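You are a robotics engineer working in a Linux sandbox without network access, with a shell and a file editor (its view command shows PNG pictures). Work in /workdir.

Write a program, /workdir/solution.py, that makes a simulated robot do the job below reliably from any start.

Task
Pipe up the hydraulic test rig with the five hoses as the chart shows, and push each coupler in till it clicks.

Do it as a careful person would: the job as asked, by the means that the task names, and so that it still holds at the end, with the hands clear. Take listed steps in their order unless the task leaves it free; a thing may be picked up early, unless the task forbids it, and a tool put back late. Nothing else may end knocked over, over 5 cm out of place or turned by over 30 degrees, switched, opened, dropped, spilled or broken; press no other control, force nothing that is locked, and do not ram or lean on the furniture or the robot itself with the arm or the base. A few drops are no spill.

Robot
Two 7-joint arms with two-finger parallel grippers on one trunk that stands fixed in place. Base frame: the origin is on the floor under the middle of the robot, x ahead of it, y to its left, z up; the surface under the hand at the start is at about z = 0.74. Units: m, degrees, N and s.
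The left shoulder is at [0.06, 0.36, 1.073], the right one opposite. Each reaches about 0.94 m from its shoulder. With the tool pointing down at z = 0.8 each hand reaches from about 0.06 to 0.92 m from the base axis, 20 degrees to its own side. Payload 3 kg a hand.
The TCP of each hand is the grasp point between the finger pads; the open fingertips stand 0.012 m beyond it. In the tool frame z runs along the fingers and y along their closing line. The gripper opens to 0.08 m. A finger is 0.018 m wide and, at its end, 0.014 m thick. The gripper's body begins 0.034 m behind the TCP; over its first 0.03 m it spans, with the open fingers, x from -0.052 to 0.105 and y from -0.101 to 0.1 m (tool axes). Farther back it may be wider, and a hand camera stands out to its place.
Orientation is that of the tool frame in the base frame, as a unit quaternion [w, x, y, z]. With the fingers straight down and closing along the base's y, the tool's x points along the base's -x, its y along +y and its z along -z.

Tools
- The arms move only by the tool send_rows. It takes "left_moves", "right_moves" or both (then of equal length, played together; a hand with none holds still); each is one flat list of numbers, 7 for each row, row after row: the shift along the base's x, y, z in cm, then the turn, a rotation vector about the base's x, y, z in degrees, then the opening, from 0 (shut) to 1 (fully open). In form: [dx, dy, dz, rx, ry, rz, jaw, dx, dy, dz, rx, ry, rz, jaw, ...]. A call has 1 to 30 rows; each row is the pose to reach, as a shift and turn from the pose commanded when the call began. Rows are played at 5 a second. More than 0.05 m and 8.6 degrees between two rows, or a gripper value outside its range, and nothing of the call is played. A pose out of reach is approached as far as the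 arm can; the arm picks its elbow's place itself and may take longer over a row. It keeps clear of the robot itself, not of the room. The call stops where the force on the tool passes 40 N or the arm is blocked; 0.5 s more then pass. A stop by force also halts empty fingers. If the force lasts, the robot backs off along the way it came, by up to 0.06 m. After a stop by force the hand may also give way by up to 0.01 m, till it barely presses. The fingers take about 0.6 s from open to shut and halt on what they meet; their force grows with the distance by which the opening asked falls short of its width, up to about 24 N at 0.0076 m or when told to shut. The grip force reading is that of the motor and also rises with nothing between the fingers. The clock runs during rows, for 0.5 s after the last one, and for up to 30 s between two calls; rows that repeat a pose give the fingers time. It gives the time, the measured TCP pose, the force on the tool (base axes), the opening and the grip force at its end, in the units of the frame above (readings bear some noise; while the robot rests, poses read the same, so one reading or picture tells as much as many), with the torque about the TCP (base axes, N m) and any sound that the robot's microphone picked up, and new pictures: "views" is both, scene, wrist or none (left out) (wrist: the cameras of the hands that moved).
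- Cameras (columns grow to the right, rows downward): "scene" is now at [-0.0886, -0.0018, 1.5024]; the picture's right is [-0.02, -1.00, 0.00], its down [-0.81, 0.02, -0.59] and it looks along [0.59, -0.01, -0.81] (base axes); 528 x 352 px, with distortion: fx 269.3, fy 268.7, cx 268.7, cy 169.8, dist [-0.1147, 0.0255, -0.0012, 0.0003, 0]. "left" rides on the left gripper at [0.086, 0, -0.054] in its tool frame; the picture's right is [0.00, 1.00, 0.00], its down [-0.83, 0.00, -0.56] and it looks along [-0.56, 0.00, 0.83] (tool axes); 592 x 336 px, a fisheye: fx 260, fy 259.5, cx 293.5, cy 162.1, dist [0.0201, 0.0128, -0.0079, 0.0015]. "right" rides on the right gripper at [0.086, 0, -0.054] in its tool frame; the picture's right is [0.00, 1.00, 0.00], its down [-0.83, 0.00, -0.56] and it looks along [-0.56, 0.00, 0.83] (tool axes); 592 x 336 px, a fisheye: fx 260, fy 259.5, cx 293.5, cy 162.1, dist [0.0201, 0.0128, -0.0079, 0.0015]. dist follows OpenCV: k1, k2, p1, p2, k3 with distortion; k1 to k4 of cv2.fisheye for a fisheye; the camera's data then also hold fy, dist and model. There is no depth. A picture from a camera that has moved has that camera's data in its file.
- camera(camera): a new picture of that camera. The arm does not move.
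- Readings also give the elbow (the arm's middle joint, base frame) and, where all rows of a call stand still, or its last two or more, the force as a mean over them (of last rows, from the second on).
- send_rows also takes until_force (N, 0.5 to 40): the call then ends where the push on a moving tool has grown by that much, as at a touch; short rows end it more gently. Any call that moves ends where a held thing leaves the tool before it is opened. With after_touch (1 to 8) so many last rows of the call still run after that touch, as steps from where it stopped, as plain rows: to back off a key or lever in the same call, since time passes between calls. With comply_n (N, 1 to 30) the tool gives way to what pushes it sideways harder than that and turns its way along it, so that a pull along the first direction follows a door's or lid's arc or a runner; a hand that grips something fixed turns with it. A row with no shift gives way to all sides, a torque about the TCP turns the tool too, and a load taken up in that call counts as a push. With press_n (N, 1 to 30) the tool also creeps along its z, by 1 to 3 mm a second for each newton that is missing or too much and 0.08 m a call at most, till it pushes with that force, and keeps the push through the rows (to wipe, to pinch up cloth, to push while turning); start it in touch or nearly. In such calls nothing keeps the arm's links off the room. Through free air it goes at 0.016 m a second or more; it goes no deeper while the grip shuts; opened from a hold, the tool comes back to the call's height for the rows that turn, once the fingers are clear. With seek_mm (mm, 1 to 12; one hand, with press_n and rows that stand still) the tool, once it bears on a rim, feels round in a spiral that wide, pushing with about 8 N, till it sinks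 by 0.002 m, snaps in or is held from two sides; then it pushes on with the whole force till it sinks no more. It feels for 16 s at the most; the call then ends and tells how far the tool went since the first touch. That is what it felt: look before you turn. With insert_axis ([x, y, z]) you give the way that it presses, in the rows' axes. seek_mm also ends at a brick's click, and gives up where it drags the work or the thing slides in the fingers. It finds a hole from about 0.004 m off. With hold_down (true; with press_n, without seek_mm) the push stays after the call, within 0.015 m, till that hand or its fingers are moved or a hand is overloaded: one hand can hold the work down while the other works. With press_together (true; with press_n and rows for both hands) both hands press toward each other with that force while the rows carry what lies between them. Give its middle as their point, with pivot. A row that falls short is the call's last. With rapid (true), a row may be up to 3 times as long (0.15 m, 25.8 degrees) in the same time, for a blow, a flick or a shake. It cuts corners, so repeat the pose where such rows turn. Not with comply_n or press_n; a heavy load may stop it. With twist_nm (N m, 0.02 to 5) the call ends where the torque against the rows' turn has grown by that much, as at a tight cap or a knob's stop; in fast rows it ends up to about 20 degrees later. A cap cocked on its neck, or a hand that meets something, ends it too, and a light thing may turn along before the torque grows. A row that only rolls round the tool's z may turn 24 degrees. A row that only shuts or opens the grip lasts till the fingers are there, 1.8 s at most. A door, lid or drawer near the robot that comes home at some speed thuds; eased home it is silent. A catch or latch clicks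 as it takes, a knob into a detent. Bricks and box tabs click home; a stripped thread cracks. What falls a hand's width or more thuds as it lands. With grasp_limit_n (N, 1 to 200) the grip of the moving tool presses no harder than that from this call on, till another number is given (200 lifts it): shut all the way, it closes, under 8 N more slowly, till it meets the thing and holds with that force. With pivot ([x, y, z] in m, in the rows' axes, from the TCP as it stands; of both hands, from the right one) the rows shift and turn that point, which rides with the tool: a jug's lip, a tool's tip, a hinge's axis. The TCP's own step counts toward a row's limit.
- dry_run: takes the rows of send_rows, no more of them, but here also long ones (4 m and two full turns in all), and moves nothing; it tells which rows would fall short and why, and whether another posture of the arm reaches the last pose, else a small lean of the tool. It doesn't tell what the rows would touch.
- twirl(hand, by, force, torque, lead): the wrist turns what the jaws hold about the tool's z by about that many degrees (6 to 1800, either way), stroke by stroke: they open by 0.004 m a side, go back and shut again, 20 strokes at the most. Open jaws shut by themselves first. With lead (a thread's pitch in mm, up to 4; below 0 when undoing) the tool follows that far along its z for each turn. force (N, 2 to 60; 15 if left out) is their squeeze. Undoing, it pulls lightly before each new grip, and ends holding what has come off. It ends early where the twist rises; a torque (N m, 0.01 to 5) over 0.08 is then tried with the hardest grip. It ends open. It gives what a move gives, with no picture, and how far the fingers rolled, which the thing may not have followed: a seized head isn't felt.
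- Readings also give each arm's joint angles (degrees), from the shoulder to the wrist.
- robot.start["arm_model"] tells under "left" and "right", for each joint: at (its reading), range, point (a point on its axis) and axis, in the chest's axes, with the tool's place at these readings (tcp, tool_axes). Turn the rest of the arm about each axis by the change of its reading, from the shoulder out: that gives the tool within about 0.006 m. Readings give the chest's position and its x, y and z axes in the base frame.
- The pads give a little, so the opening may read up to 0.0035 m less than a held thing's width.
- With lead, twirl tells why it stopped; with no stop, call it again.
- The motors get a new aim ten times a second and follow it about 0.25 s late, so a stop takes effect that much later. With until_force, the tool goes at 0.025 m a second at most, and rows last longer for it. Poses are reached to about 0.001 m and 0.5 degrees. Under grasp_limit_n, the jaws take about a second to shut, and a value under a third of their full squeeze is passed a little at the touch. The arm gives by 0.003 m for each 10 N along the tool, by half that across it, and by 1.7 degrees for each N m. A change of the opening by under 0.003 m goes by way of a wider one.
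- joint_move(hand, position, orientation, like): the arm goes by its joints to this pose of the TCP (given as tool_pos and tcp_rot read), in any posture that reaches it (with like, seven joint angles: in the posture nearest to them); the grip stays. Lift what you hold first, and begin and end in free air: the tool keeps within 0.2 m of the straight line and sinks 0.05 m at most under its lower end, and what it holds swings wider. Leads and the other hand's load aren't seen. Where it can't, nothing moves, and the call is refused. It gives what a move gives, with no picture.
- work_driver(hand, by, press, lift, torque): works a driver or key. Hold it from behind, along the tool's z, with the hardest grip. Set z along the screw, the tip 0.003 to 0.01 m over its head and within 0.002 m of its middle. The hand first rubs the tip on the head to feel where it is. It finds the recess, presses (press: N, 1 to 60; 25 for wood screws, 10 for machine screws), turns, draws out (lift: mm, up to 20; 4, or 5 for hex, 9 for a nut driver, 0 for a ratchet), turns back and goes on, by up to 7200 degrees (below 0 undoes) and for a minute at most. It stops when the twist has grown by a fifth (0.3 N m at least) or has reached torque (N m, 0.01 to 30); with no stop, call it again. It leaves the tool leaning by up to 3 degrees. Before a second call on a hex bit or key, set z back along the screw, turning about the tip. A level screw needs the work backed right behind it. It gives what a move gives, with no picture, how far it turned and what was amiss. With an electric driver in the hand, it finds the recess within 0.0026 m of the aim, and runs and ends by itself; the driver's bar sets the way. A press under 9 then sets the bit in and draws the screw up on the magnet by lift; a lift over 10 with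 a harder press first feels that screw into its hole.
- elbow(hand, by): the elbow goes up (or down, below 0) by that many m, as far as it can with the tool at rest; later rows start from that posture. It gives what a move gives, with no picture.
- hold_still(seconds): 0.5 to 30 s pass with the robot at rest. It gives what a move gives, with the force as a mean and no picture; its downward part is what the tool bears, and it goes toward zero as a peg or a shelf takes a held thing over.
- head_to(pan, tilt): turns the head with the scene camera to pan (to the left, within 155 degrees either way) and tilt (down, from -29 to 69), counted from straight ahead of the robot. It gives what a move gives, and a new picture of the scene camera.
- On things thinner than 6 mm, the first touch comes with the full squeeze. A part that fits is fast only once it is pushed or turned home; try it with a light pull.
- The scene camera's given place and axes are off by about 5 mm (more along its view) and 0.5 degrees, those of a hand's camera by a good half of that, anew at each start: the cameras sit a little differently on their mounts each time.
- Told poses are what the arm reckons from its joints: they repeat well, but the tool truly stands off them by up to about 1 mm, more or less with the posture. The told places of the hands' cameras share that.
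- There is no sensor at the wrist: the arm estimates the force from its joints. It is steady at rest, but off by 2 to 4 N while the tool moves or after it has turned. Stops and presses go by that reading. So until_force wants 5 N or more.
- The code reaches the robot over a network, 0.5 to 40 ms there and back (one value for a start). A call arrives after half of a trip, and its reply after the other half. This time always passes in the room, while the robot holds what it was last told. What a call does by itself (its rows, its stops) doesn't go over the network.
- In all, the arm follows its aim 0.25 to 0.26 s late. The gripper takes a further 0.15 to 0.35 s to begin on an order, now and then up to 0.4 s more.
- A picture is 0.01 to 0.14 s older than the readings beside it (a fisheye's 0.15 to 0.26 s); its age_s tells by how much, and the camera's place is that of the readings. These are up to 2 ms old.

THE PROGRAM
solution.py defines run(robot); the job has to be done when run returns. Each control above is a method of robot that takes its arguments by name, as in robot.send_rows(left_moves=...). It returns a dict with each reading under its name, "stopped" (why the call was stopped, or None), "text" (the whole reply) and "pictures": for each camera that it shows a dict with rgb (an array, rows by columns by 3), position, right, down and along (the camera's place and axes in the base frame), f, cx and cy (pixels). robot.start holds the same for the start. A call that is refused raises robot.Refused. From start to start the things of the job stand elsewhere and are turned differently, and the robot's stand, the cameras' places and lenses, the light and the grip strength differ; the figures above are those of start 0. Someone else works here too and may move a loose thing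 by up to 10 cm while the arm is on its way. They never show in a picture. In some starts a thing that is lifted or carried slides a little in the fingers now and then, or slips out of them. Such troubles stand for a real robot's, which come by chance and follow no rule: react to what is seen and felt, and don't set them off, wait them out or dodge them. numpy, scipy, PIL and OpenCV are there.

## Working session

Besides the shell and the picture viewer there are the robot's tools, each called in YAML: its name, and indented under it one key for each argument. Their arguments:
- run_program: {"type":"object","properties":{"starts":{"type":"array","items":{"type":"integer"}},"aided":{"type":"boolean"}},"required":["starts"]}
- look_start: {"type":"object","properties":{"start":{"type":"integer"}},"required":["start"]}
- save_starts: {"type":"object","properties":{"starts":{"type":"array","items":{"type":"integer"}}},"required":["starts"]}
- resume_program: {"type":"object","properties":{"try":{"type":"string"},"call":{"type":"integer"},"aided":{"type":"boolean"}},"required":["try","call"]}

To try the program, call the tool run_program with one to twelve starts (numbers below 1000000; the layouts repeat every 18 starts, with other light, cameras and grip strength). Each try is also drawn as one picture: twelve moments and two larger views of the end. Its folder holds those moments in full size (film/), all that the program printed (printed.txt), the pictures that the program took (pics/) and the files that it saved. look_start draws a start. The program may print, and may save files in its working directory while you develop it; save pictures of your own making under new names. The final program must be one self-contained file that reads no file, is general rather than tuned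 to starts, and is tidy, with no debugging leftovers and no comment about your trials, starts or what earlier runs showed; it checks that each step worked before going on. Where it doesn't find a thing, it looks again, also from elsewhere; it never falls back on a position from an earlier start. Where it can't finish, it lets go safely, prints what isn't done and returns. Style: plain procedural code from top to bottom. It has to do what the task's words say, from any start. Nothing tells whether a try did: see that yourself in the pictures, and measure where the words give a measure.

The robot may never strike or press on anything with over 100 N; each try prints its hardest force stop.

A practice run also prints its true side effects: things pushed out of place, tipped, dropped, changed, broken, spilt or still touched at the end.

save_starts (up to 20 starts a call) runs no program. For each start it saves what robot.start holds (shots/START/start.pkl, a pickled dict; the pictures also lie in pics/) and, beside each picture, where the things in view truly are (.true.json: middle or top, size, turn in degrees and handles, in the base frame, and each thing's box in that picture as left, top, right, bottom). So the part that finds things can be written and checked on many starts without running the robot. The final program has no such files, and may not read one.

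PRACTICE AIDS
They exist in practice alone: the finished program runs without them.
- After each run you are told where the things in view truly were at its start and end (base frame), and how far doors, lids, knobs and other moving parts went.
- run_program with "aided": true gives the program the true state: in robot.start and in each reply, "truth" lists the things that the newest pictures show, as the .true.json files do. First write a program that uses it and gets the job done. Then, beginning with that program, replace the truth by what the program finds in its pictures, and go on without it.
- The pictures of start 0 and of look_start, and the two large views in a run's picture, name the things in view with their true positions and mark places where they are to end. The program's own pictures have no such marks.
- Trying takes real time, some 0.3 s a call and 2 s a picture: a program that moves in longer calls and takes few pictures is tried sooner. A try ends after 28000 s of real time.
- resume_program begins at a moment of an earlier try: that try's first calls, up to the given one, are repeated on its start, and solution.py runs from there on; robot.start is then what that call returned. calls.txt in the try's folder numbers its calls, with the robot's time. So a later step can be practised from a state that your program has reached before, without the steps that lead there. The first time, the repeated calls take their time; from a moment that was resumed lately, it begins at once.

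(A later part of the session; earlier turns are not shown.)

View /workdir/tmp/a.png

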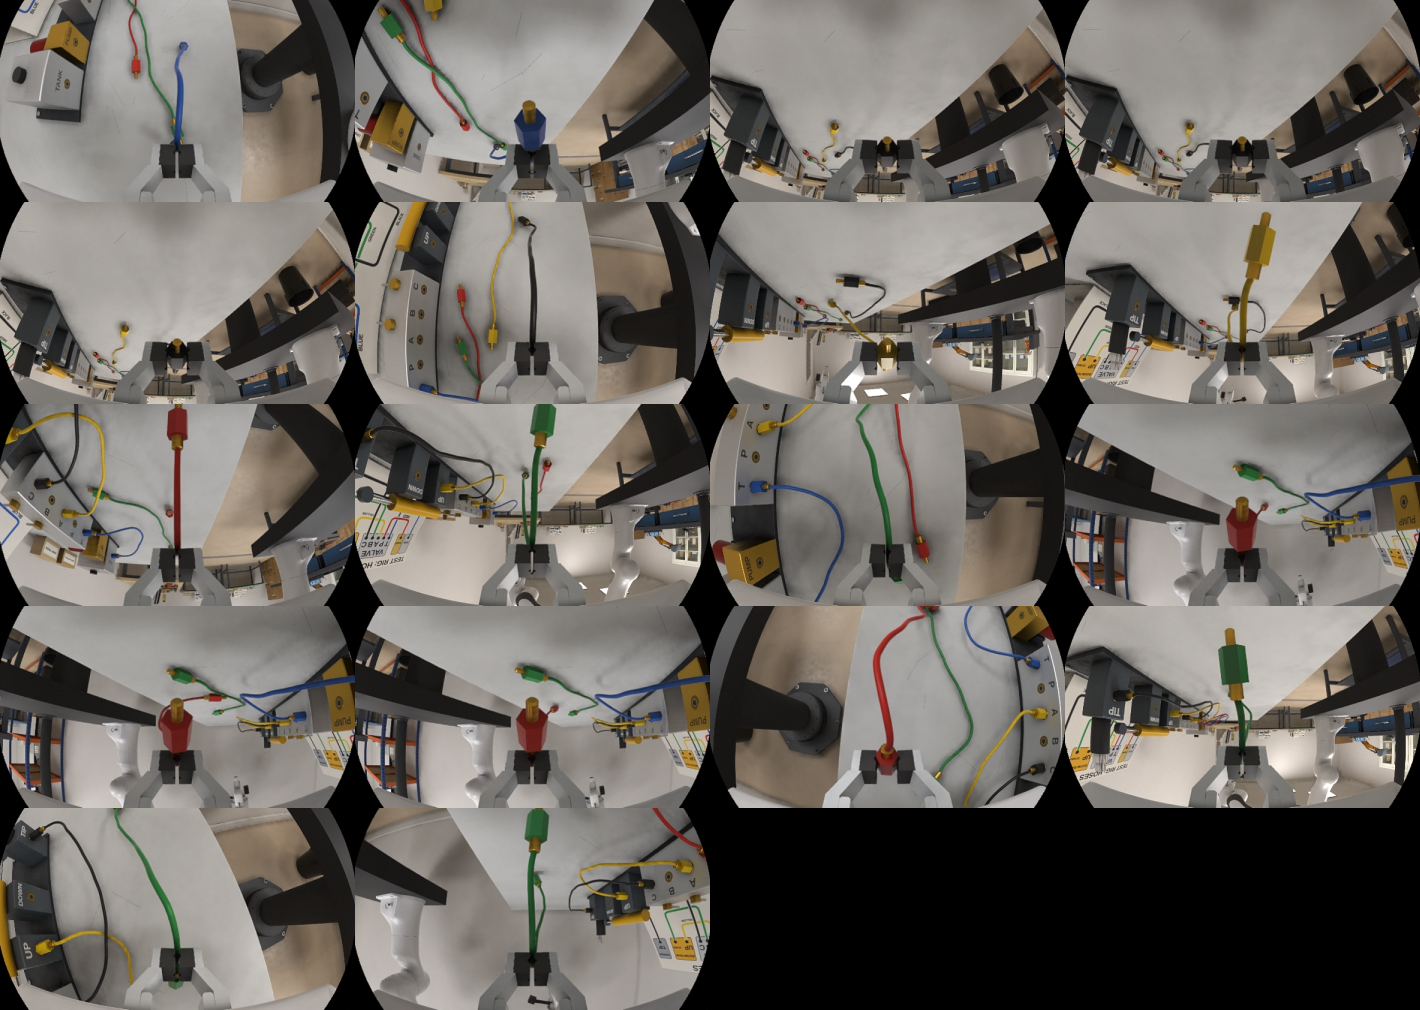

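```bash
cd /workdir && cat src/00_head.py src/10_geometry.py src/30_hoses.py; cat build.sh; ls dev
```

```text
"""Pipes up the hydraulic test rig.

The program finds the rig and reads the chart. Then, till all ten ports are plugged, it maps the hoses with
both hands' cameras and does the cheapest of three steps: it connects a coupler, lays a hose where its
coupler can be gripped, or rakes it away from the rig.
"""

import itertools

import cv2
import numpy as np
from scipy import ndimage
from scipy.optimize import least_squares
from scipy.spatial import cKDTree
from scipy.spatial.transform import Rotation as Rot

X, Y, Z = np.eye(3)
TABLE_Z = 0.74
HANDS = ("left", "right")
COLOURS = ("blue", "red", "yellow", "green", "black")
BRASS, BLACK = COLOURS.index("yellow"), COLOURS.index("black")

# The rig in its own frame: the origin lies on the table under the valve's middle port, x runs
# into the port face and y to the left. A part is x from, to, y from, to, z from, to, and a colour.
RIG_PARTS = [
    ((-0.003, 0.118, -0.370, 0.290, 0.000, 0.006), (45, 47, 52)),      # base plate
    ((0.000, 0.072, 0.205, 0.275, 0.000, 0.098), (170, 172, 178)),     # tank
    ((0.024, 0.046, 0.229, 0.251, 0.098, 0.107), (50, 52, 58)),        # its cap
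    ((0.000, 0.050, 0.147, 0.193, 0.000, 0.078), (170, 130, 35)),      # pump
    ((0.050, 0.108, 0.153, 0.187, 0.000, 0.068), (130, 30, 30)),       # its motor
    ((0.000, 0.060, -0.095, 0.095, 0.000, 0.078), (165, 166, 172)),    # valve
    ((0.022, 0.038, -0.026, -0.011, 0.078, 0.090), (170, 135, 50)),    # its two levers
    ((0.022, 0.038, -0.082, -0.066, 0.078, 0.090), (170, 135, 50)),
    ((0.000, 0.060, -0.169, -0.133, 0.000, 0.078), (80, 86, 98)),      # boom ram's two feet
    ((0.000, 0.060, -0.239, -0.203, 0.000, 0.078), (80, 86, 98)),
    ((0.015, 0.040, -0.246, -0.126, 0.078, 0.102), (205, 160, 40)),    # its barrel
    ((0.018, 0.038, -0.300, -0.246, 0.082, 0.099), (110, 115, 125)),   # its rod
    ((0.000, 0.060, -0.346, -0.306, 0.000, 0.078), (80, 86, 98)),      # tipper's foot
    ((0.012, 0.040, -0.340, -0.312, 0.078, 0.130), (50, 50, 55)),      # its barrel
    ((0.016, 0.036, -0.336, -0.316, 0.130, 0.158), (150, 150, 155)),   # its rod
]
RIG_BOXES = np.array([part[0] for part in RIG_PARTS])
PORT_NAMES = ("TANK", "PUMP", "T", "P", "A", "B", "C", "UP", "DOWN", "TIP")
PORTS = np.array([[0.0, y, 0.049] for y in
                  (0.239, 0.169, 0.074, 0.037, 0.0, -0.037, -0.074, -0.151, -0.221, -0.326)])

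# The bench that the rig is bolted to, and the room behind it where the chart and cartons stand, in the rig's frame.
BENCH_FRONT, BENCH_LEFT, BENCH_RIGHT = -0.265, 0.550, -0.630
MAP_X, MAP_Y = np.arange(-0.28, 0.12, 0.001), np.arange(BENCH_RIGHT, BENCH_LEFT, 0.001)
LOOPS_X, LOOPS_Y, LOOPS_Z = np.arange(-0.16, -0.023, 0.001), np.arange(-0.39, 0.30, 0.001), 0.044
BACK_BOXES = np.array([(0.12, 0.50, -0.42, 0.29, 0.0, 0.27), (0.24, 0.50, BENCH_RIGHT, BENCH_LEFT, 0.0, 0.15)])

# The hand in the tool frame: body, front box, camera, its bracket and the wrist.
HAND_BOXES = np.array([(-0.019, 0.019, -0.102, 0.102, -0.105, -0.035), (-0.052, -0.019, -0.017, 0.017, -0.082, -0.043),
                       (0.077, 0.106, -0.013, 0.013, -0.080, -0.049), (0.019, 0.090, -0.005, 0.005, -0.100, -0.068),
                       (-0.045, 0.045, -0.085, 0.085, -0.160, -0.105)])
FINGERTIP = 0.012
CAMERA_P = np.array([0.0863, 0.0, -0.0537])
CAMERA_R = np.array([[0.0, -0.82741, -0.5616], [1.0, 0.0, 0.0], [0.0, -0.5616, 0.82741]])

# The grip: the tool's tilt, the TCP behind the sleeve's middle and over the bench, and the opening.
TILT, GRIP_BACK, GRIP_Z, GAPE = 10.0, 0.005, 0.0140, 0.025
# How far over a grip the hand may turn freely.
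OVER = 0.115

# The hoses: their colours as shares of the bench's, and their lengths from sleeve to sleeve.
SHARES = np.array([(0.33, 0.52, 0.95), (1.12, 0.33, 0.31), (1.27, 1.06, 0.23), (0.34, 0.77, 0.42)])
LENGTHS = dict(blue=0.31, red=0.29, yellow=0.30, green=0.32, black=0.37)
# How far behind a coupler that is held level its stiff hose hangs down.
HANG = 0.11

# A coupler along its axis, from the middle of its six-sided sleeve, and that axis over the bench.
TIP_END, SLEEVE_END, FERRULE_END = 0.020, 0.010, -0.0195
TIP_RADIUS, SLEEVE_RADIUS, FERRULE_RADIUS = 0.0025, 0.0075, 0.0038
AXIS_Z = 0.0065
# Seen from behind, its rounded edges make it seem to droop by so many degrees.
ROUNDED_EDGES = 2.2

# What is known so far: the robot, each arm's state, the rig's place, the chart and the plugged ports.
world = {}


class Failed(Exception):
    """A step did not work."""


# ---------------------------------------------------------------- geometry and cameras

def unit(v):
    v = np.asarray(v, float)
    return v / (np.linalg.norm(v, axis=-1, keepdims=True) + 1e-12)


def norm(v):
    return np.linalg.norm(v, axis=-1)


def wrap(deg):
    return (deg + 180.0) % 360.0 - 180.0


def turn(axis, deg):
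    return Rot.from_rotvec(unit(axis) * np.radians(deg)).as_matrix()


def heading(yaw):
    return np.array([np.cos(np.radians(yaw)), np.sin(np.radians(yaw)), 0.0])


def yaw_of(v):
    return float(np.degrees(np.arctan2(v[1], v[0])))


def at_height(p, z):
    return np.array([p[0], p[1], z])


def tool_axes(yaw, tilt=0.0, roll=0.0):
    """Fingers down, the hand camera looking along yaw; tilt swings the fingertips ahead."""
    return turn(Z, yaw) @ turn(X, roll) @ turn(Y, -tilt) @ np.diag([-1.0, 1.0, -1.0])


def as_view(pic):
    u, _, vt = np.linalg.svd(np.array([pic["right"], pic["down"], pic["along"]], float).T)
    return dict(rgb=np.asarray(pic["rgb"], np.float32), p=np.array(pic["position"], float), R=u @ vt,
                f=np.array([pic["f"], pic.get("fy", pic["f"])]), c=np.array([pic["cx"], pic["cy"]]),
                k=np.array(pic.get("dist", np.zeros(5)), float), fisheye=pic.get("model") == "fisheye")


def remounted(view, mount):
    """The view with its camera shifted and turned by mount, in the camera's own axes."""
    return dict(view, p=view["p"] + view["R"] @ mount[:3], R=view["R"] @ Rot.from_rotvec(mount[3:6]).as_matrix())


def project(view, points):
    q = (np.asarray(points, float) - view["p"]) @ view["R"]
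    k = view["k"]
    if view["fisheye"]:
        r = np.hypot(q[..., 0], q[..., 1]) + 1e-12
        t = np.minimum(np.arctan2(r, q[..., 2]), 1.6)
        u = t * t
        s = t * (1 + u * (k[0] + u * (k[1] + u * (k[2] + u * k[3])))) / r
        x, y = q[..., 0] * s, q[..., 1] * s
    else:
        depth = np.maximum(q[..., 2], 1e-3)
        a, b = q[..., 0] / depth, q[..., 1] / depth
        r = a * a + b * b
        g = 1 + r * (k[0] + r * (k[1] + r * k[4]))
        x = a * g + 2 * k[2] * a * b + k[3] * (r + 2 * a * a)
        y = b * g + k[2] * (r + 2 * b * b) + 2 * k[3] * a * b
    return np.stack([x, y], -1) * view["f"] + view["c"]


def rays(view, pixels):
    pixels = np.asarray(pixels, float)
    lens = np.array([[view["f"][0], 0, view["c"][0]], [0, view["f"][1], view["c"][1]], [0, 0, 1]])
    undo = cv2.fisheye.undistortPoints if view["fisheye"] else cv2.undistortPoints
    flat = undo(pixels.reshape(-1, 1, 2), lens, view["k"]).reshape(-1, 2)
    return (unit(np.c_[flat, np.ones(len(flat))]) @ view["R"].T).reshape(pixels.shape[:-1] + (3,))


def in_picture(view, pixels, margin=2):
    rows, cols = view["rgb"].shape[:2]
    inside = ((pixels[..., 0] > margin) & (pixels[..., 0] < cols - 1 - margin)
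              & (pixels[..., 1] > margin) & (pixels[..., 1] < rows - 1 - margin))
    if view["fisheye"]:
        inside = inside & (norm(pixels - view["c"]) < 0.49 * cols - margin)
    return inside


def sample(image, pixels, how=cv2.INTER_LINEAR):
    """The image's values at a two-dimensional array of pixel positions."""
    pixels = np.clip(pixels, -1e4, 1e4).astype(np.float32)
    return cv2.remap(image, pixels[..., 0], pixels[..., 1], how, borderMode=cv2.BORDER_REPLICATE)


def rays_hit_boxes(start, end, boxes, grow=0.0):
    """Whether the segments from start to end pass through any of the axis-parallel boxes."""
    way = end - start
    way = np.where(np.abs(way) < 1e-9, 1e-9, way)
    hit = np.zeros(way.shape[:-1], bool)
    for box in boxes:
        a, b = (box[0::2] - grow - start) / way, (box[1::2] + grow - start) / way
        enter, leave = np.minimum(a, b).max(-1), np.maximum(a, b).min(-1)
        hit |= (enter < leave) & (leave > 0) & (enter < 1)
    return hit


def gap_to_boxes(points, boxes):
    """Distance of each point to the nearest axis-parallel box, below zero inside one."""
    out = np.maximum(boxes[:, 0::2] - points[..., None, :], points[..., None, :] - boxes[:, 1::2])
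    return (norm(np.maximum(out, 0)) + np.minimum(out.max(-1), 0)).min(-1)


def from_rig(points):
    return world["rig_p"] + np.asarray(points, float) @ turn(Z, world["rig_yaw"]).T


def to_rig(points):
    return (np.asarray(points, float) - world["rig_p"]) @ turn(Z, world["rig_yaw"])


# ---------------------------------------------------------------- reading the chart, finding the hoses

def hidden_by_hand(view, points):
    """Whether the view's own fingers or palm stand between its camera and the points."""
    half = view["width"] / 2
    boxes = [(-0.012, 0.012, *sorted((s * (half - 0.003), s * (half + wide))), -0.04, far)
             for s in (1, -1) for wide, far in ((0.019, 0.015), (0.040, -0.012))]
    boxes.append((-0.022, 0.022, -0.105, 0.105, -0.06, -0.032))
    eye, points = [(p - view["tool_p"]) @ view["tool_R"] for p in (view["p"], points)]
    return rays_hit_boxes(eye, points, np.array(boxes))


def against_ground(picture, seen):
    """Each pixel's colour as a share of that of the plain ground around it."""
    ground = np.median(picture[seen], 0) if seen.any() else np.ones(3, np.float32)
    for _ in range(2):
        ground = np.float32(cv2.medianBlur(np.uint8(np.where(seen[..., None], picture, ground)), 51))
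        plain = (seen & (np.abs(picture - ground).max(-1) < 0.2 * ground.max(-1)))[..., None]
        weight = np.float32(plain) + 1e-3
        ground = cv2.blur(np.where(plain, picture, ground) * weight, (41, 41)) / cv2.blur(weight, (41, 41))[..., None]
    return np.where(seen[..., None], (picture + 1) / (ground + 1), 1)


def bench_colour(view):
    """The colour of the bench under a hand's camera."""
    return np.median(view["rgb"][20:140, 150:-150], (0, 1)) + 1


def colour_cover(share):
    """How much of each pixel each of the five hose colours covers; brass counts as yellow."""
    tint, pure = [(s - s.mean(-1, keepdims=True)) / np.maximum(s.max(-1, keepdims=True), 0.5) for s in (share, SHARES)]
    toward = tint @ unit(pure).T
    cover = np.clip(np.where(toward == toward.max(-1, keepdims=True), 1.25 * toward / norm(pure) - 0.1, 0), 0, 1)
    black = np.clip((0.68 - share.max(-1)) / 0.33, 0, 1) * np.clip(1.3 - 3 * cover.max(-1), 0, 1)
    return np.float32(np.concatenate([cover, black[..., None]], -1))


def read_chart(view):
    """The two ports of each colour, from the order of the ten lines that leave the chart's terminals."""
    side, down = np.arange(0.5, -0.5, -0.001), np.arange(-0.2, 0.2, 0.001)
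    board = np.array([0.28, 0.0, 0.13]) + side[None, :, None] * Y + down[:, None, None] * (turn(Y, 36) @ -Z)
    pixels = project(view, from_rig(board))
    cover = colour_cover(against_ground(sample(view["rgb"], pixels), in_picture(view, pixels)))
    cover = ndimage.minimum_filter1d(cover, 9, axis=0)
    labels = np.where(cover.max(-1) > 0.4, cover.argmax(-1), -1)
    votes, columns = {}, np.arange(len(side))
    for row, slope in itertools.product(range(0, len(down), 2), np.arange(-0.2, 0.21, 0.02)):
        line = labels[np.clip(row + slope * (columns - len(side) / 2), 0, len(down) - 1).astype(int), columns]
        cuts = np.flatnonzero(np.diff(line)) + 1
        strokes = [int(line[a]) for a, b in zip(cuts, cuts[1:]) if line[a] >= 0 and 3 <= b - a <= 14]
        for first in range(len(strokes) - 9):
            order = tuple(strokes[first:first + 10])
            if all(order.count(k) == 2 for k in range(5)) and len(set(order[2:7])) == 5:
                votes[order] = votes.get(order, 0) + 1
    dbg('chart', votes)
    order = max(votes, key=votes.get, default=None)
    if order is None or votes[order] < max(5, 0.7 * sum(votes.values())):
        return None
    return {colour: [port for port in range(10) if order[port] == k] for k, colour in enumerate(COLOURS)}


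def disc(radius):
    return np.float32(np.hypot(*np.mgrid[-9:10, -9:10]) < radius)


def bench_map(view, xs=MAP_X, ys=MAP_Y, z=AXIS_Z):
    """The hose colours at one height over the bench, on a millimetre grid of the rig's frame."""
    grid = np.stack(np.meshgrid(xs, ys, [z], indexing="ij"), -1)[:, :, 0]
    coarse = grid[1::3, 1::3]
    seen = (in_picture(view, project(view, from_rig(coarse)), 4) & ~hidden_by_hand(view, from_rig(coarse))
            & ~rays_hit_boxes(to_rig(view["p"]), coarse, RIG_BOXES, 0.004) & (coarse[..., 0] > BENCH_FRONT)
            & (coarse[..., 1] < BENCH_LEFT) & (coarse[..., 1] > BENCH_RIGHT + 0.012))
    seen = cv2.resize(np.uint8(seen), grid.shape[1::-1], interpolation=cv2.INTER_NEAREST) > 0
    picture = sample(view["rgb"], project(view, from_rig(grid)), cv2.INTER_CUBIC).clip(0, 255)
    share = against_ground(picture, seen)
    cover = colour_cover(share)
    # A black sleeve's top may glare grey: that counts as black where black or brass encloses it.
    enclosed = cv2.morphologyEx(cover[..., BLACK] + cover[..., BRASS], cv2.MORPH_CLOSE, np.uint8(disc(8.5)))
    grey = np.clip((0.85 - share.max(-1)) / 0.15, 0, 1) * np.clip(1.3 - 3 * cover[..., :BLACK].max(-1), 0, 1)
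    cover[..., BLACK] = np.maximum(cover[..., BLACK], np.minimum(grey, 2 * enclosed - 0.5))
    distance = np.where(seen, norm(grid - to_rig(view["p"])), np.inf)
    return dict(cover=cover, corner=np.array([xs[0], ys[0]]), range=distance)


def on_map(bench, points, layer="cover"):
    """A map's values at points of the rig's frame."""
    cells = np.rint((np.asarray(points)[..., :2] - bench["corner"]) * 1000).astype(int)
    cells = np.clip(cells, 0, np.array(bench[layer].shape[:2]) - 1)
    return bench[layer][cells[..., 0], cells[..., 1]]


def patch(along, across):
    """A grid of level points, from millimetres."""
    return np.array(list(itertools.product(along, across, [0]))) / 1000


def find_ends(bench):
    """The couplers that lie on a map: colour, the sleeve's middle and the way the tip points."""
    yaws = np.arange(-180, 180, 3.0)
    spins = Rot.from_euler("z", yaws, degrees=True).as_matrix().transpose(0, 2, 1)
    ends = []
    for k, colour in enumerate(COLOURS):
        thick = cv2.filter2D(bench["cover"][..., k], -1, disc(6.6) / disc(6.6).sum())
        blobs, count = ndimage.label(thick > 0.72)
        for blob in range(1, count + 1):
            cells = np.argwhere(blobs == blob)
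            p = at_height(bench["corner"] + np.average(cells, 0, thick[blobs == blob] - 0.7) / 1000, AXIS_Z)

            def cover(layer, along, across):
                return on_map(bench, p + patch(along, across) @ spins)[..., layer].reshape(len(yaws), len(along), -1)

            score = (cover(k, range(-9, 10, 2), range(-6, 7, 2)).mean((1, 2))
                     - cover(k, range(-16, 17, 2), (-13, -11, 11, 13)).mean((1, 2))
                     + 0.6 * cover(BRASS, range(-19, -12), range(-2, 3)).mean((1, 2))
                     + 0.4 * cover(BRASS, range(13, 20), range(-2, 3)).mean((1, 2))
                     + cover(k, range(-38, -23, 2), range(-3, 4)).max(2).mean(1)
                     - cover(k, range(26, 39, 2), range(-3, 4)).max(2).mean(1))
            if 12 < len(cells) < 520 and score.max() > 1.3:
                ends.append(dict(colour=colour, p=p, yaw=float(yaws[score.argmax()]), score=float(score.max())))
    return ends


def follow_hose(bench, end):
    """Points along the hose behind a coupler, 5 mm apart, as far as it can be followed."""
    k = COLOURS.index(end["colour"])
    yaw, trail, lost = end["yaw"] + 180, [end["p"] - 0.02 * heading(end["yaw"])], 0
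    bends = np.arange(-32, 33, 4.0)
    while len(trail) < (LENGTHS[end["colour"]] - 0.04) / 0.005 and lost < 9:
        ways = np.array([heading(yaw + bend) for bend in bends])
        cover = on_map(bench, trail[-1] + ways[:, None] * np.arange(0.003, 0.021, 0.002)[:, None])
        best = ((cover[..., k] + 0.3 * cover.max(-1)).mean(1) - (bends / 90) ** 2).argmax()
        yaw += bends[best]
        trail.append(trail[-1] + 0.005 * ways[best])
        lost = 0 if cover[best, :2, k].max() > 0.25 else lost + 1
    return np.array(trail[:len(trail) - lost])


def ports_of(colour, plugged):
    return [port for port in world["chart"][colour] if (port in world["plugged"]) == plugged]


def covered_by(bench, colour):
    """The cells of a map that show a hose's colour; black has to be darker than a shadow."""
    return bench["cover"][..., COLOURS.index(colour)] > (0.6 if colour == "black" else 0.33)


def ends_of(bench, colour):
    return [end for end in bench["ends"] if end["colour"] == colour]


def last_seen(bench, colour, start):
    """Where a hose that comes from start goes out of sight, as a list of one end or none."""
    pieces, _ = ndimage.label(covered_by(bench, colour), np.ones((3, 3)))
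    long_ones = [k + 1 for k, box in enumerate(ndimage.find_objects(pieces)) if norm(pieces[box].shape) > 35]
    if not long_ones:
        return []
    points = bench["corner"] + np.argwhere(np.isin(pieces, long_ones)) / 1000
    last = points[norm(points - start[:2]).argmax()]
    yaw = yaw_of(last - points[norm(points - last) < 0.03].mean(0))
    return [dict(colour=colour, p=at_height(last, AXIS_Z) + 0.017 * heading(yaw), yaw=yaw, score=0.0)]


def loose_ends(bench, colour):
    """A hose's unplugged ends; if no coupler shows, the place where the hose goes out of sight."""
    count, held = len(ports_of(colour, False)), ports_of(colour, True)
    ends = sorted(ends_of(bench, colour), key=lambda end: -end["score"])
    return (ends or last_seen(bench, colour, PORTS[held[0]] if held else -0.05 * X))[:count]


def joined(maps):
    """One map from those of several views, each place from the nearest ones."""
    nearest = np.min([part["range"] for part in maps], 0)
    return dict(cover=np.max([part["cover"] * (part["range"] < nearest + 0.015)[..., None] for part in maps], 0),
                corner=maps[0]["corner"])


def map_hoses(views):
    """The bench's map with the lying couplers and their hoses, and a second one at the height of the plugged loops."""
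    maps = [bench_map(view) for view in views]
    bench = dict(joined(maps), ends=[], loops=joined([bench_map(view, LOOPS_X, LOOPS_Y, LOOPS_Z) for view in views]))
    found = [(on_map(part, end["p"], "range") - 0.15 * end["score"], end) for part in maps for end in find_ends(part)]
    for _, end in sorted(found, key=lambda pair: pair[0]):
        twins = [other for other in ends_of(bench, end["colour"]) if norm(other["p"] - end["p"]) < 0.025]
        around = on_map(bench, end["p"] + patch(range(-8, 9), range(-8, 9)))[:, COLOURS.index(end["colour"])]
        if around.mean() > 0.35 and not twins:
            bench["ends"].append(end)
    ends = [end for colour in COLOURS for end in loose_ends(bench, colour)]
    return dict(bench, ends=[dict(end, trail=follow_hose(bench, end)) for end in ends])


def sits_in_port(bench, views, colour, port):
    """Whether a hose of this colour leaves a port; a coloured sleeve, unlike a black one, shows that by itself."""
    k, view = COLOURS.index(colour), min(views, key=lambda view: norm(view["p"] - from_rig(PORTS[port])))
    sleeve = sample(view["rgb"], project(view, from_rig(PORTS[port] + patch(range(-17, -3), range(-3, 4))[None])))
    hose = on_map(bench["loops"], PORTS[port] + patch(range(-44, -24), range(-8, 9)))[:, [k, BRASS]]
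    return (np.minimum(2 * hose.reshape(20, -1).max(1), 1).mean() > 0.6
            or colour != "black" and colour_cover(sleeve / bench_colour(view))[..., k].mean() > 0.6)
#!/bin/bash
cd /workdir; cat src/*.py $1 dev/dbg.py > solution.py; python3 -m py_compile solution.py; date
ba.py
base.py
dbg.py
drape.py
drape2.py
e1.py
e2.py
e3.py
e4.py
e5.py
e6.py
e7.py
ed.py
edge.py
eve.py
evh.py
fin.py
fuzz.py
ins.py
lg.sh
lib.py
m1.py
m2.py
m3.py
make_final.py
moved.py
p1.py
p2.py
p3.py
p4.py
p5.py
p6.py
p7.py
pl.py
reg.py
res.py
s2.sh
seq.py
sm.sh
syn.py
t1.py
t2.py
t3.py
t4.py
t5.py
tails.py
tip.py
why.py
xs.py
```

```bash
cd /workdir && cat src/50_plans.py
```

```text
# ---------------------------------------------------------------- planning

NO_PLAN = dict(cost=np.inf)
DETOUR = 4.0


def cheapest(plans):
    return min(plans, key=lambda plan: plan["cost"], default=NO_PLAN)


def holding(p, yaw, above=0.0, roll=0.0):
    """The tool's pose that holds a sleeve's middle over the point p of the rig's frame.

    In free air the hand leans away from a near shoulder, so that the elbow need not fold right up.
    """
    tcp = p + above * Z + turn(Z, yaw) @ turn(X, roll) @ [-GRIP_BACK, 0.0, GRIP_Z - AXIS_Z]
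    tcp, tool = rig_pose(*tcp, yaw, TILT, roll)
    outward = min((at_height(tcp - 0.3 * tool[:, 2] - shoulder(hand), 0.0) for hand in HANDS), key=norm)
    away = min(190 * (0.385 - norm(outward)), 250 * above, -450 * (p[0] + 0.105), 25.0)
    return tcp, turn(np.cross(Z, outward), max(away, 0.0)) @ tool


def lean(port):
    """How far the hand rolls about the coupler at a port, to keep aside of the tipper's barrel."""
    return 36.0 if PORT_NAMES[port] == "TIP" else 0.0


def before_port(port, out, above=0.0):
    """The tool's pose with the sleeve that far from a port."""
    return holding(PORTS[port] - (SLEEVE_END + out) * X, 0.0, above, lean(port))


def hands_for(*points):
    """The hands that may go to all these points while the other one is parked."""
    return [hand for hand in HANDS if all(p[1] > -0.15 if hand == "left" else p[1] < 0.20 for p in points)]


def whole_line(end):
    """Points 5 mm apart from the front of an end's sleeve back along its hose."""
    return np.r_[end["p"] + np.arange(0.01, -0.016, -0.005)[:, None] * heading(end["yaw"]), end["trail"]]


def in_loops(points, colours, margin=0.027):
    """Which points lie in or close by the loops that these hoses make once they are plugged in."""
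    inside = np.zeros(len(points), bool)
    for sides in [PORTS[world["chart"][colour], 1] for colour in colours]:
        inside |= (points[:, 0] > -0.113 - margin) & (np.abs(points[:, 1] - sides.mean()) < np.ptp(sides) / 2 + margin)
    return inside


def begun():
    return [colour for colour in COLOURS if ports_of(colour, True)]


def other_hoses(bench, colour):
    """Search trees of the places that all other hoses, and the plugged ones, cover.

    The brass and the shadows of this hose's own couplers are left out.
    """
    found = {}
    for other in COLOURS:
        level = bench if ports_of(other, False) else bench["loops"]
        points = level["corner"] + np.argwhere(covered_by(level, other)[::2, ::2]) / 500
        for end in ends_of(bench, colour):
            local = (points - end["p"][:2]) @ turn(Z, end["yaw"])[:2, :2]
            points = points[(np.abs(local) > [0.026, dict(yellow=0.008, black=0.014).get(other, 0.0)]).any(1)]
        if level is not bench:
            points = points[in_loops(points, [other])]
        lines = [np.r_[[end["p"] + TIP_END * heading(end["yaw"])], whole_line(end)] for end in ends_of(bench, other)]
        found[other] = np.concatenate([points] + [np.repeat(line[:, :2], 3, 0) for line in lines])
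    far_off = np.full((3, 2), 9.0)
    return {name: cKDTree(np.concatenate([far_off] + [found[other] for other in colours if other != colour]))
            for name, colours in (("all", COLOURS), ("plugged", begun()))}


def room_at(others, points, which="all"):
    """How far points are from the other hoses; stray specks do not count."""
    return others[which].query(np.asarray(points)[..., :2], 3)[0][..., -1]


def grip_cost(hand, p, yaw):
    """The cost of setting the fingers down where they have been before, or in a loop that a hose would wind round."""
    count = sum(hand == before and norm((p - place)[:2]) < 0.015 and abs(wrap(yaw - turned)) < 20
                for before, place, turned in world["tried"])
    enclosed = in_loops(p[None], [colour for colour in COLOURS if not ports_of(colour, False)], -0.005)[0]
    return (0.0, 3.0, 12.0, np.inf)[min(count, 3)] + 15.0 * enclosed


def grip_room(others, p, yaw):
    """The free room round the open fingers at a coupler; below zero where the hand cannot go."""
    if finger_gap(holding(p, yaw)) < 0.006 or p[0] < BENCH_FRONT + 0.008:
        return -1.0
    return float(room_at(others, p + patch(range(-14, 7, 4), range(-27, 28, 3)) @ turn(Z, yaw).T).min())


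def can_grip(end, others):
    return end["score"] > 0 and grip_room(others, end["p"], end["yaw"]) > 0.003


def crowding(others, p, yaw):
    """From 0, where a coupler could be gripped with room to spare, to 1, where it could not."""
    return float(np.clip(1 - grip_room(others, p, yaw) / 0.035, 0, 1)) ** 2


def landings(others, colour, first, second, creep):
    """Where a hose's free end may lie while the first is in its port: (cost, place, yaw), best first.

    The bent hose works it farther from the rig by up to creep.
    """
    def place(depth):
        aside = np.sqrt((LENGTHS[colour] - 0.08) ** 2 - (depth - 0.07) ** 2) * np.sign(first - second)
        return np.array([-depth, PORTS[first, 1] + aside, AXIS_Z]), yaw_of([0.11 - depth, aside])

    depths = np.arange(0.16, 0.25, 0.02)
    crowds = np.array([crowding(others, *place(depth)) for depth in depths])
    found = [(12 * crowds[(depths >= depth) & (depths < depth + creep)].mean() + 15 * abs(depth - 0.165), *place(depth))
             for depth in depths[:4]]
    return sorted(found, key=lambda landing: landing[0])


def resting_places(others, colour):
    """Where to lay down a coupler so that it can be plugged in from there: (cost, place, yaw)."""
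    if colour in begun():
        return landings(others, colour, *ports_of(colour, True), *ports_of(colour, False), 0.03)
    found, home = [], PORTS[world["chart"][colour], 1].mean()
    for side, onward in itertools.product(np.arange(-0.46, 0.39, 0.04), (-1, 1)):
        for depth, yaw in ((0.16, 70.0 * onward), (0.185, 80.0 * onward), (0.21, 85.0 * onward)):
            p = np.array([-depth, side, AXIS_Z])
            if onward * side > -0.2:
                found.append((8 * crowding(others, p, yaw) + 20 * (depth - 0.16) + 6 * abs(side - home), p, yaw))
    return found


def stretching(places, colour, grip, tail):
    """Resting places, best first, for a hose that runs from grip to tail.

    A loose one is to end up stretched, or it might slide off the bench; turning it round takes a longer pull.
    """
    def slack(p, onward):
        needed = LENGTHS[colour] + (0.1 if onward * (tail[1] - grip[1]) > 0 else -0.04)
        return 0.0 if colour in begun() else max(0.0, needed - onward * (p[1] - tail[1]))

    places = [(cost + 100 * slack(p, np.sign(yaw)), p, yaw) for cost, p, yaw in places]
    return sorted(places, key=lambda place: place[0])


def way_up(p, yaw):
    """From a grip on the bench up, and far enough from the rig to turn the hand."""
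    return [holding(p, yaw), holding(p, yaw, OVER), holding(np.minimum(p, [-0.125, 9, 9]), yaw, OVER)]


def way_in(port):
    return [before_port(port, 0.05), before_port(port, -0.005)]


def way_draping(colour, port, p, past, pull=0.0):
    """The way to a port that carries a hanging hose past the place p, lets its tail settle and draws that back to p.

    It first pulls the hose by so much farther from the rig. At the end the hand leans so that its camera sees the tail.
    """
    high, top, roll = LENGTHS[colour] - 0.07, p + HANG * X + past * Y, lean(port) or 16 * np.sign(past)
    low = np.array([p[0] + 0.07, (top[1] + 2 * PORTS[port, 1]) / 3, AXIS_Z])
    return ([holding(top - pull * X, 0.0, high)] + [holding(top, 0.0, high - down) for down in np.linspace(0, 0.04, 8)]
            + [holding(low, 0.0, 0.12, lean(port)), holding(PORTS[port] - 0.08 * X, 0.0, 0.05, roll)])


def plan_second(end, first, port):
    """The cheapest way to take a lying end to its hose's second port, turned so that it makes a plain loop."""
    p, yaw = end["p"], end["yaw"]
    natural = 120 * np.sign(first - port)
    between = np.array([min(p[0] / 2 - 0.05, -0.125), (p[1] + PORTS[port, 1]) / 2, AXIS_Z])
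    way = [holding(p, yaw, 0.04), holding(between, (natural + wrap(yaw - natural)) / 2, 0.09, lean(port) / 2),
           before_port(port, 0.095, 0.05)]
    plans = []
    for hand in hands_for(p, PORTS[port]):
        q, cost = best_posture(hand, way_up(p, yaw)[:2] + way + way_in(port))
        cost += grip_cost(hand, p, yaw)
        plans.append(dict(step=connect, cost=cost, hand=hand, q=q, way=way, port=port, tail=p))
    return cheapest(plans)


def plan_first(end, others):
    """The cheapest way to plug in an end of a loose hose, trailing its other end to where it can be gripped."""
    colour, best = end["colour"], NO_PLAN
    rise, caught = way_up(end["p"], end["yaw"]), in_loops(end["trail"][-1:], begun()).any()
    if end["under"]:
        rise.append(holding(np.array([HANG - 0.17, end["p"][1], AXIS_Z]), 0.0, LENGTHS[colour] - 0.07))
    for first, second in itertools.permutations(world["chart"][colour]):
        for cost, p, yaw in landings(others, colour, first, second, 0.05)[:3]:
            if not hands_for(end["p"], PORTS[first]) or cost + 1 >= best["cost"]:
                break
            cost += 2 * plan_second(dict(p=p, yaw=yaw + 15 * np.sign(yaw)), first, second)["cost"]
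            for past, pull, doubt in ((0.11 * np.sign(yaw), 0.07, 0.0), (0.07 * np.sign(yaw), 0.03, 1.0)):
                if cost + doubt + 0.6 >= best["cost"]:
                    break
                way = rise + way_draping(colour, first, p, past, pull * caught)
                for hand in hands_for(end["p"], PORTS[first], p + past * Y):
                    q, effort = best_posture(hand, way + way_in(first))
                    effort += grip_cost(hand, end["p"], end["yaw"])
                    best = cheapest([best, dict(step=connect, cost=cost + doubt + effort, hand=hand, q=q, way=way[1:],
                                                port=first, tail=p, past=past)])
    return best


def plan_connect(end, others):
    """Plugs in an end from where it lies, if the fingers fit round its sleeve."""
    if not can_grip(end, others):
        return NO_PLAN
    done, free = ports_of(end["colour"], True), ports_of(end["colour"], False)
    room = grip_room(others, end["p"], end["yaw"])
    plan = plan_second(end, *done, *free) if done else plan_first(end, others)
    return dict(plan, cost=plan["cost"] + 2 * max(0.0, 1 - room / 0.012), grip=(end["p"], end["yaw"]))


def way_swinging(end, k, yaw, askew, goal, goal_yaw):
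    """The spot and the slack way for a grip on point k of a half plugged hose that bring its end to goal."""
    p, port = whole_line(end)[k], PORTS[ports_of(end["colour"], True)[0]]
    overhang = max(LENGTHS[end["colour"]] - norm(end["p"] - port), 0.0) if end["p"][0] < BENCH_FRONT else 0.0
    spot, spot_yaw = goal - (0.005 * (k - 2) + overhang) * heading(goal_yaw), goal_yaw + askew
    between = np.minimum(0.45 * (p + spot) + 0.1 * port, [-0.125, 9, AXIS_Z])
    return spot, [holding(p, yaw, 0.05), holding(between, yaw + wrap(spot_yaw - yaw) / 2, 0.09),
                  holding(spot, spot_yaw, 0.06), holding(spot, spot_yaw, 0.015)]


def lifting(end, k):
    """How high to lift a loose hose by point k, and where that draws its tail.

    It is lifted right out where dragging might sweep it or another one off the bench.
    """
    line, hanging = whole_line(end), LENGTHS[end["colour"]] - 0.005 * (k - 2)
    dragged = k < 12 and line[-1, 0] > BENCH_FRONT + 0.03 and end["under"] <= set(begun())
    high = OVER if dragged else max(hanging - 0.06, OVER)
    span = np.sqrt(max((hanging - 0.04) ** 2 - high ** 2, 0.0))
    return high, line[k] + unit(line[-1] - line[k]) * min(norm(line[-1] - line[k]), span)


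def way_down(spot, yaw, behind, onward):
    """Lays down a hose that is held so far behind its end; backward, or that end would curl round the fingers."""
    beyond = 0.7 * max(0.0, behind - 0.04) * onward * Y
    return [holding(spot + beyond, yaw, max(0.08, behind + 0.03)), holding(spot, yaw, 0.05), holding(spot, yaw, 0.015)]


def way_shifting(end, k, yaw, askew, goal, goal_yaw):
    """The spot and the way for a grip on point k of a loose hose that bring its end to goal.

    A hose that is lifted right out is turned before it travels, and hangs well in from the bench's edge.
    """
    p, behind, onward = whole_line(end)[k], 0.005 * (k - 2), np.sign(goal_yaw)
    spot = goal - behind * onward * Y
    spot_yaw = (goal_yaw if behind < 0.05 else 90 * onward) + 180 * round(askew / 180)
    high, way = lifting(end, k)[0], way_up(p, yaw)[1:]
    for turned in np.linspace(yaw, yaw + wrap(spot_yaw - yaw), 4) if high > OVER else ():
        depth = max(0.16 - 0.08 * heading(turned - askew)[0], 0.18 - 0.45 * high)
        way.append(holding(np.array([-depth, p[1], AXIS_Z]), turned, high))
    return spot, way + way_down(spot, spot_yaw, behind, onward)


def relay_grips(end, others):
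    """Where the fingers fit round an end's sleeve or hose: (cost, hand, index on its line, yaw, askew)."""
    grips, line = [], whole_line(end)
    on_sleeve = (0, 2) if end["score"] > 0 else ()
    on_hose = range(9, min(len(line) - 2, 32 if end["colour"] in begun() else 22), 2)
    for k in (*on_sleeve, *on_hose):
        slant = 15 if k <= 2 else 30
        for askew in (0, 180, -slant, slant, 180 - slant, slant - 180):
            yaw = wrap(yaw_of(line[max(k - 2, 0)] - line[k + 2]) + askew)
            room = grip_room(others, line[k], yaw) if abs(yaw) < 145 else 0.0
            for hand in hands_for(line[k]) if room > 0.003 else ():
                cost = (0.15 * k or 1.5) + abs(yaw) / 200 + (askew % 180 > 0) + 0.01 / room
                grips.append((cost + grip_cost(hand, line[k], yaw), hand, k, yaw, askew))
    return sorted(grips)


def plan_relay(end, others):
    """Grips an end that cannot be plugged from where it lies, or the hose behind it, and lays it elsewhere."""
    line, way_over = whole_line(end), way_swinging if end["colour"] in begun() else way_shifting
    free, usable, best = resting_places(others, end["colour"]), {}, NO_PLAN
    for first_cost, hand, k, yaw, askew in relay_grips(end, others)[:60]:
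        places = stretching(free, end["colour"], line[k], lifting(end, k)[1])
        if first_cost + places[0][0] + 3 >= best["cost"] or best_posture(hand, way_up(line[k], yaw))[1] == np.inf:
            continue
        for cost, goal, goal_yaw in [place for place in places if hand in hands_for(place[1])][:3]:
            spot, way = way_over(end, k, yaw, askew, goal, goal_yaw)
            if (*goal, goal_yaw) not in usable:
                laid = dict(end, p=goal, yaw=goal_yaw, score=1, under=set())
                usable[(*goal, goal_yaw)] = plan_connect(laid, others)["cost"]
            unturned = max((k - 2) / 16, 1 - abs(wrap(goal_yaw + askew - yaw)) / 60)
            in_vain = np.clip(unturned, 0, 1) * max(0.0, 1 - norm(spot - line[k]) / 0.06)
            cost += first_cost + min(usable[(*goal, goal_yaw)] / 2, 25.0) + 14 * in_vain
            if cost + 1 < best["cost"] and hand in hands_for(spot) and finger_gap(way[-1]) > 0.006:
                q, effort = best_posture(hand, way_up(line[k], yaw)[:2] + way)
                best = cheapest([best, dict(step=relay, cost=cost + effort, hand=hand, q=q, way=way,
                                            grip=(line[k], yaw), tail=line[-1], onward=np.sign(goal_yaw))])
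    return best


def plan_rake(end, others):
    """Draws an end that lies close to the rig away from it with shut fingers: from behind, or pressing on its hose."""
    rakes, line = [], whole_line(end)
    for k, pressing in itertools.product(range(2, len(line) - 2, 2), (False, True)):
        behind, along = 0.005 * (k - 2), unit(line[k + 2] - line[k - 2])
        if end["p"][0] < -0.145 or abs(along[0]) > 0.75 or (pressing and behind < 0.04):
            continue
        clearance = (0.013 if behind < 0.03 else 0.009) + 0.016 * abs(along[0])
        edge = at_height(line[k], 0.0) + X * (-0.004 if pressing else clearance)
        starts = [(edge - tool_axes(0, tilt) @ [0.009, 0.0, FINGERTIP], tilt) for tilt in (15, 22, 28)]
        starts = [(tcp, tilt) for tcp, tilt in starts if finger_gap(rig_pose(*tcp, tilt=tilt), 0.0) > 0.003]
        for (tcp, tilt), depth in itertools.product(starts[:1], (0.08, 0.12, 0.145, 0.17, 0.2)):
            aside = np.sign(along[1]) * max(0.0, 0.05 - behind) * (tcp[0] < -0.02)
            goal = np.array([-depth, tcp[1] + aside, tcp[2]])
            room = room_at(others, np.linspace(tcp, goal - 0.01 * X, 30))
            swept = np.maximum.accumulate(room < 0.014).mean() * (depth + tcp[0])
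            lag = 0.9 * max(0.0, behind - 0.03)
            lies = np.array([min(end["p"][0], lag - depth - 0.017), end["p"][1] + aside, AXIS_Z])
            crowd = crowding(others, lies, -np.sign(along[1]) * np.clip(140 - 1150 * behind, 35, 120))
            cost = 30 * abs(behind - 0.04) + 1.5 * pressing + tilt / 20 + 4 * (room[0] < 0.02) + 40 * swept + 6 * crowd
            cost += 20 * abs(depth - max(0.16, 0.14 + 0.4 * behind)) + 10 * (depth < 0.1)
            if depth + tcp[0] > 0.03 and room_at(others, np.linspace(tcp, goal, 30), "plugged").min() > 0.014:
                for hand in hands_for(tcp, goal):
                    extra = grip_cost(hand, tcp, 0.0) + 0.3 * ((hand == "left") != (tcp[1] > 0))
                    rakes.append((cost + extra, hand, tcp, goal, tilt, pressing))
    for cost, hand, tcp, goal, tilt, pressing in sorted(rakes, key=lambda option: option[0])[:24]:
        way = [rig_pose(*p, tilt=tilt) for p in (tcp + 0.17 * Z - 0.02 * X, tcp + 0.11 * Z, tcp + 0.012 * Z, goal)]
        if min(finger_gap(pose, 0.0) for pose in poses_along(way, 0.015, 8)) > 0.003:
            q, effort = best_posture(hand, way + [rig_pose(*goal + 0.15 * Z, tilt=TILT)])
            if effort < np.inf:
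                return dict(step=rake, cost=cost + effort + 1, hand=hand, q=q, way=way, grip=(tcp, 0.0),
                            pressing=pressing)
    return NO_PLAN


def crossing_over(bench, end):
    """The colours of the hoses that cross over this end's hose."""
    cover = on_map(bench, end["trail"][2:-4])
    hidden = cover[cover[:, COLOURS.index(end["colour"])] < 0.25]
    return {colour for k, colour in enumerate(COLOURS) if (hidden[:, k] > 0.5).any()}


def hindrance(bench, colour):
    """A cost for starting on a hose under a loose one, or whose loop will cover one; less if it might fall."""
    loose = set(COLOURS) - {colour, *begun()}
    cost = 3.0 * any(crossing_over(bench, end) & loose for end in ends_of(bench, colour))
    cost -= 9.0 * any(whole_line(end)[:, 0].min() < BENCH_FRONT + 0.008 for end in ends_of(bench, colour))
    for lines in [[whole_line(end)[6:12] for end in ends_of(bench, other)] for other in loose]:
        now, then = [sum(in_loops(line, colours).any() for line in lines) for colours in (begun(), begun() + [colour])]
        cost += 2.0 * (then - now) + 10.0 * (then == len(lines) > now)
    return cost


def plan_hose(bench, colour, planners):
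    """The cheapest of these planners' steps for one hose."""
    plans, others = [], other_hoses(bench, colour)
    grippable = any(can_grip(end, others) for end in ends_of(bench, colour))
    for planner, end in itertools.product(planners, ends_of(bench, colour)):
        plan = planner(dict(end, under=crossing_over(bench, end)), others)
        if plan["cost"] < np.inf:
            extra = 6.0 * grippable if planner is plan_rake else 0.0 if colour in begun() else hindrance(bench, colour)
            extra += DETOUR * (planner is not plan_connect) - 10.0 * (colour in begun())
            plans.append(dict(plan, end=end, others=others, cost=plan["cost"] + extra))
            dbg('  option', colour, plan['step'].__name__, end['p'][:2].round(3), end['yaw'], plan['hand'], plan.get('port'), 'cost %.1f' % plans[-1]['cost'])
    return cheapest(plans)


def plan_next(bench):
    """The best next step: a begun hose comes first, and plugging in before laying a hose ready."""
    best, loose = NO_PLAN, [colour for colour in COLOURS if colour not in begun()]
    for colours, planners, good_enough in ((begun(), [plan_connect], -4), (begun(), [plan_relay, plan_rake], 2),
                                           (loose, [plan_connect], DETOUR + 3), (loose, [plan_relay, plan_rake], 0)):
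        best = cheapest([best] + [plan_hose(bench, colour, planners) for colour in colours])
        if best["cost"] < good_enough:
            break
    return best
```

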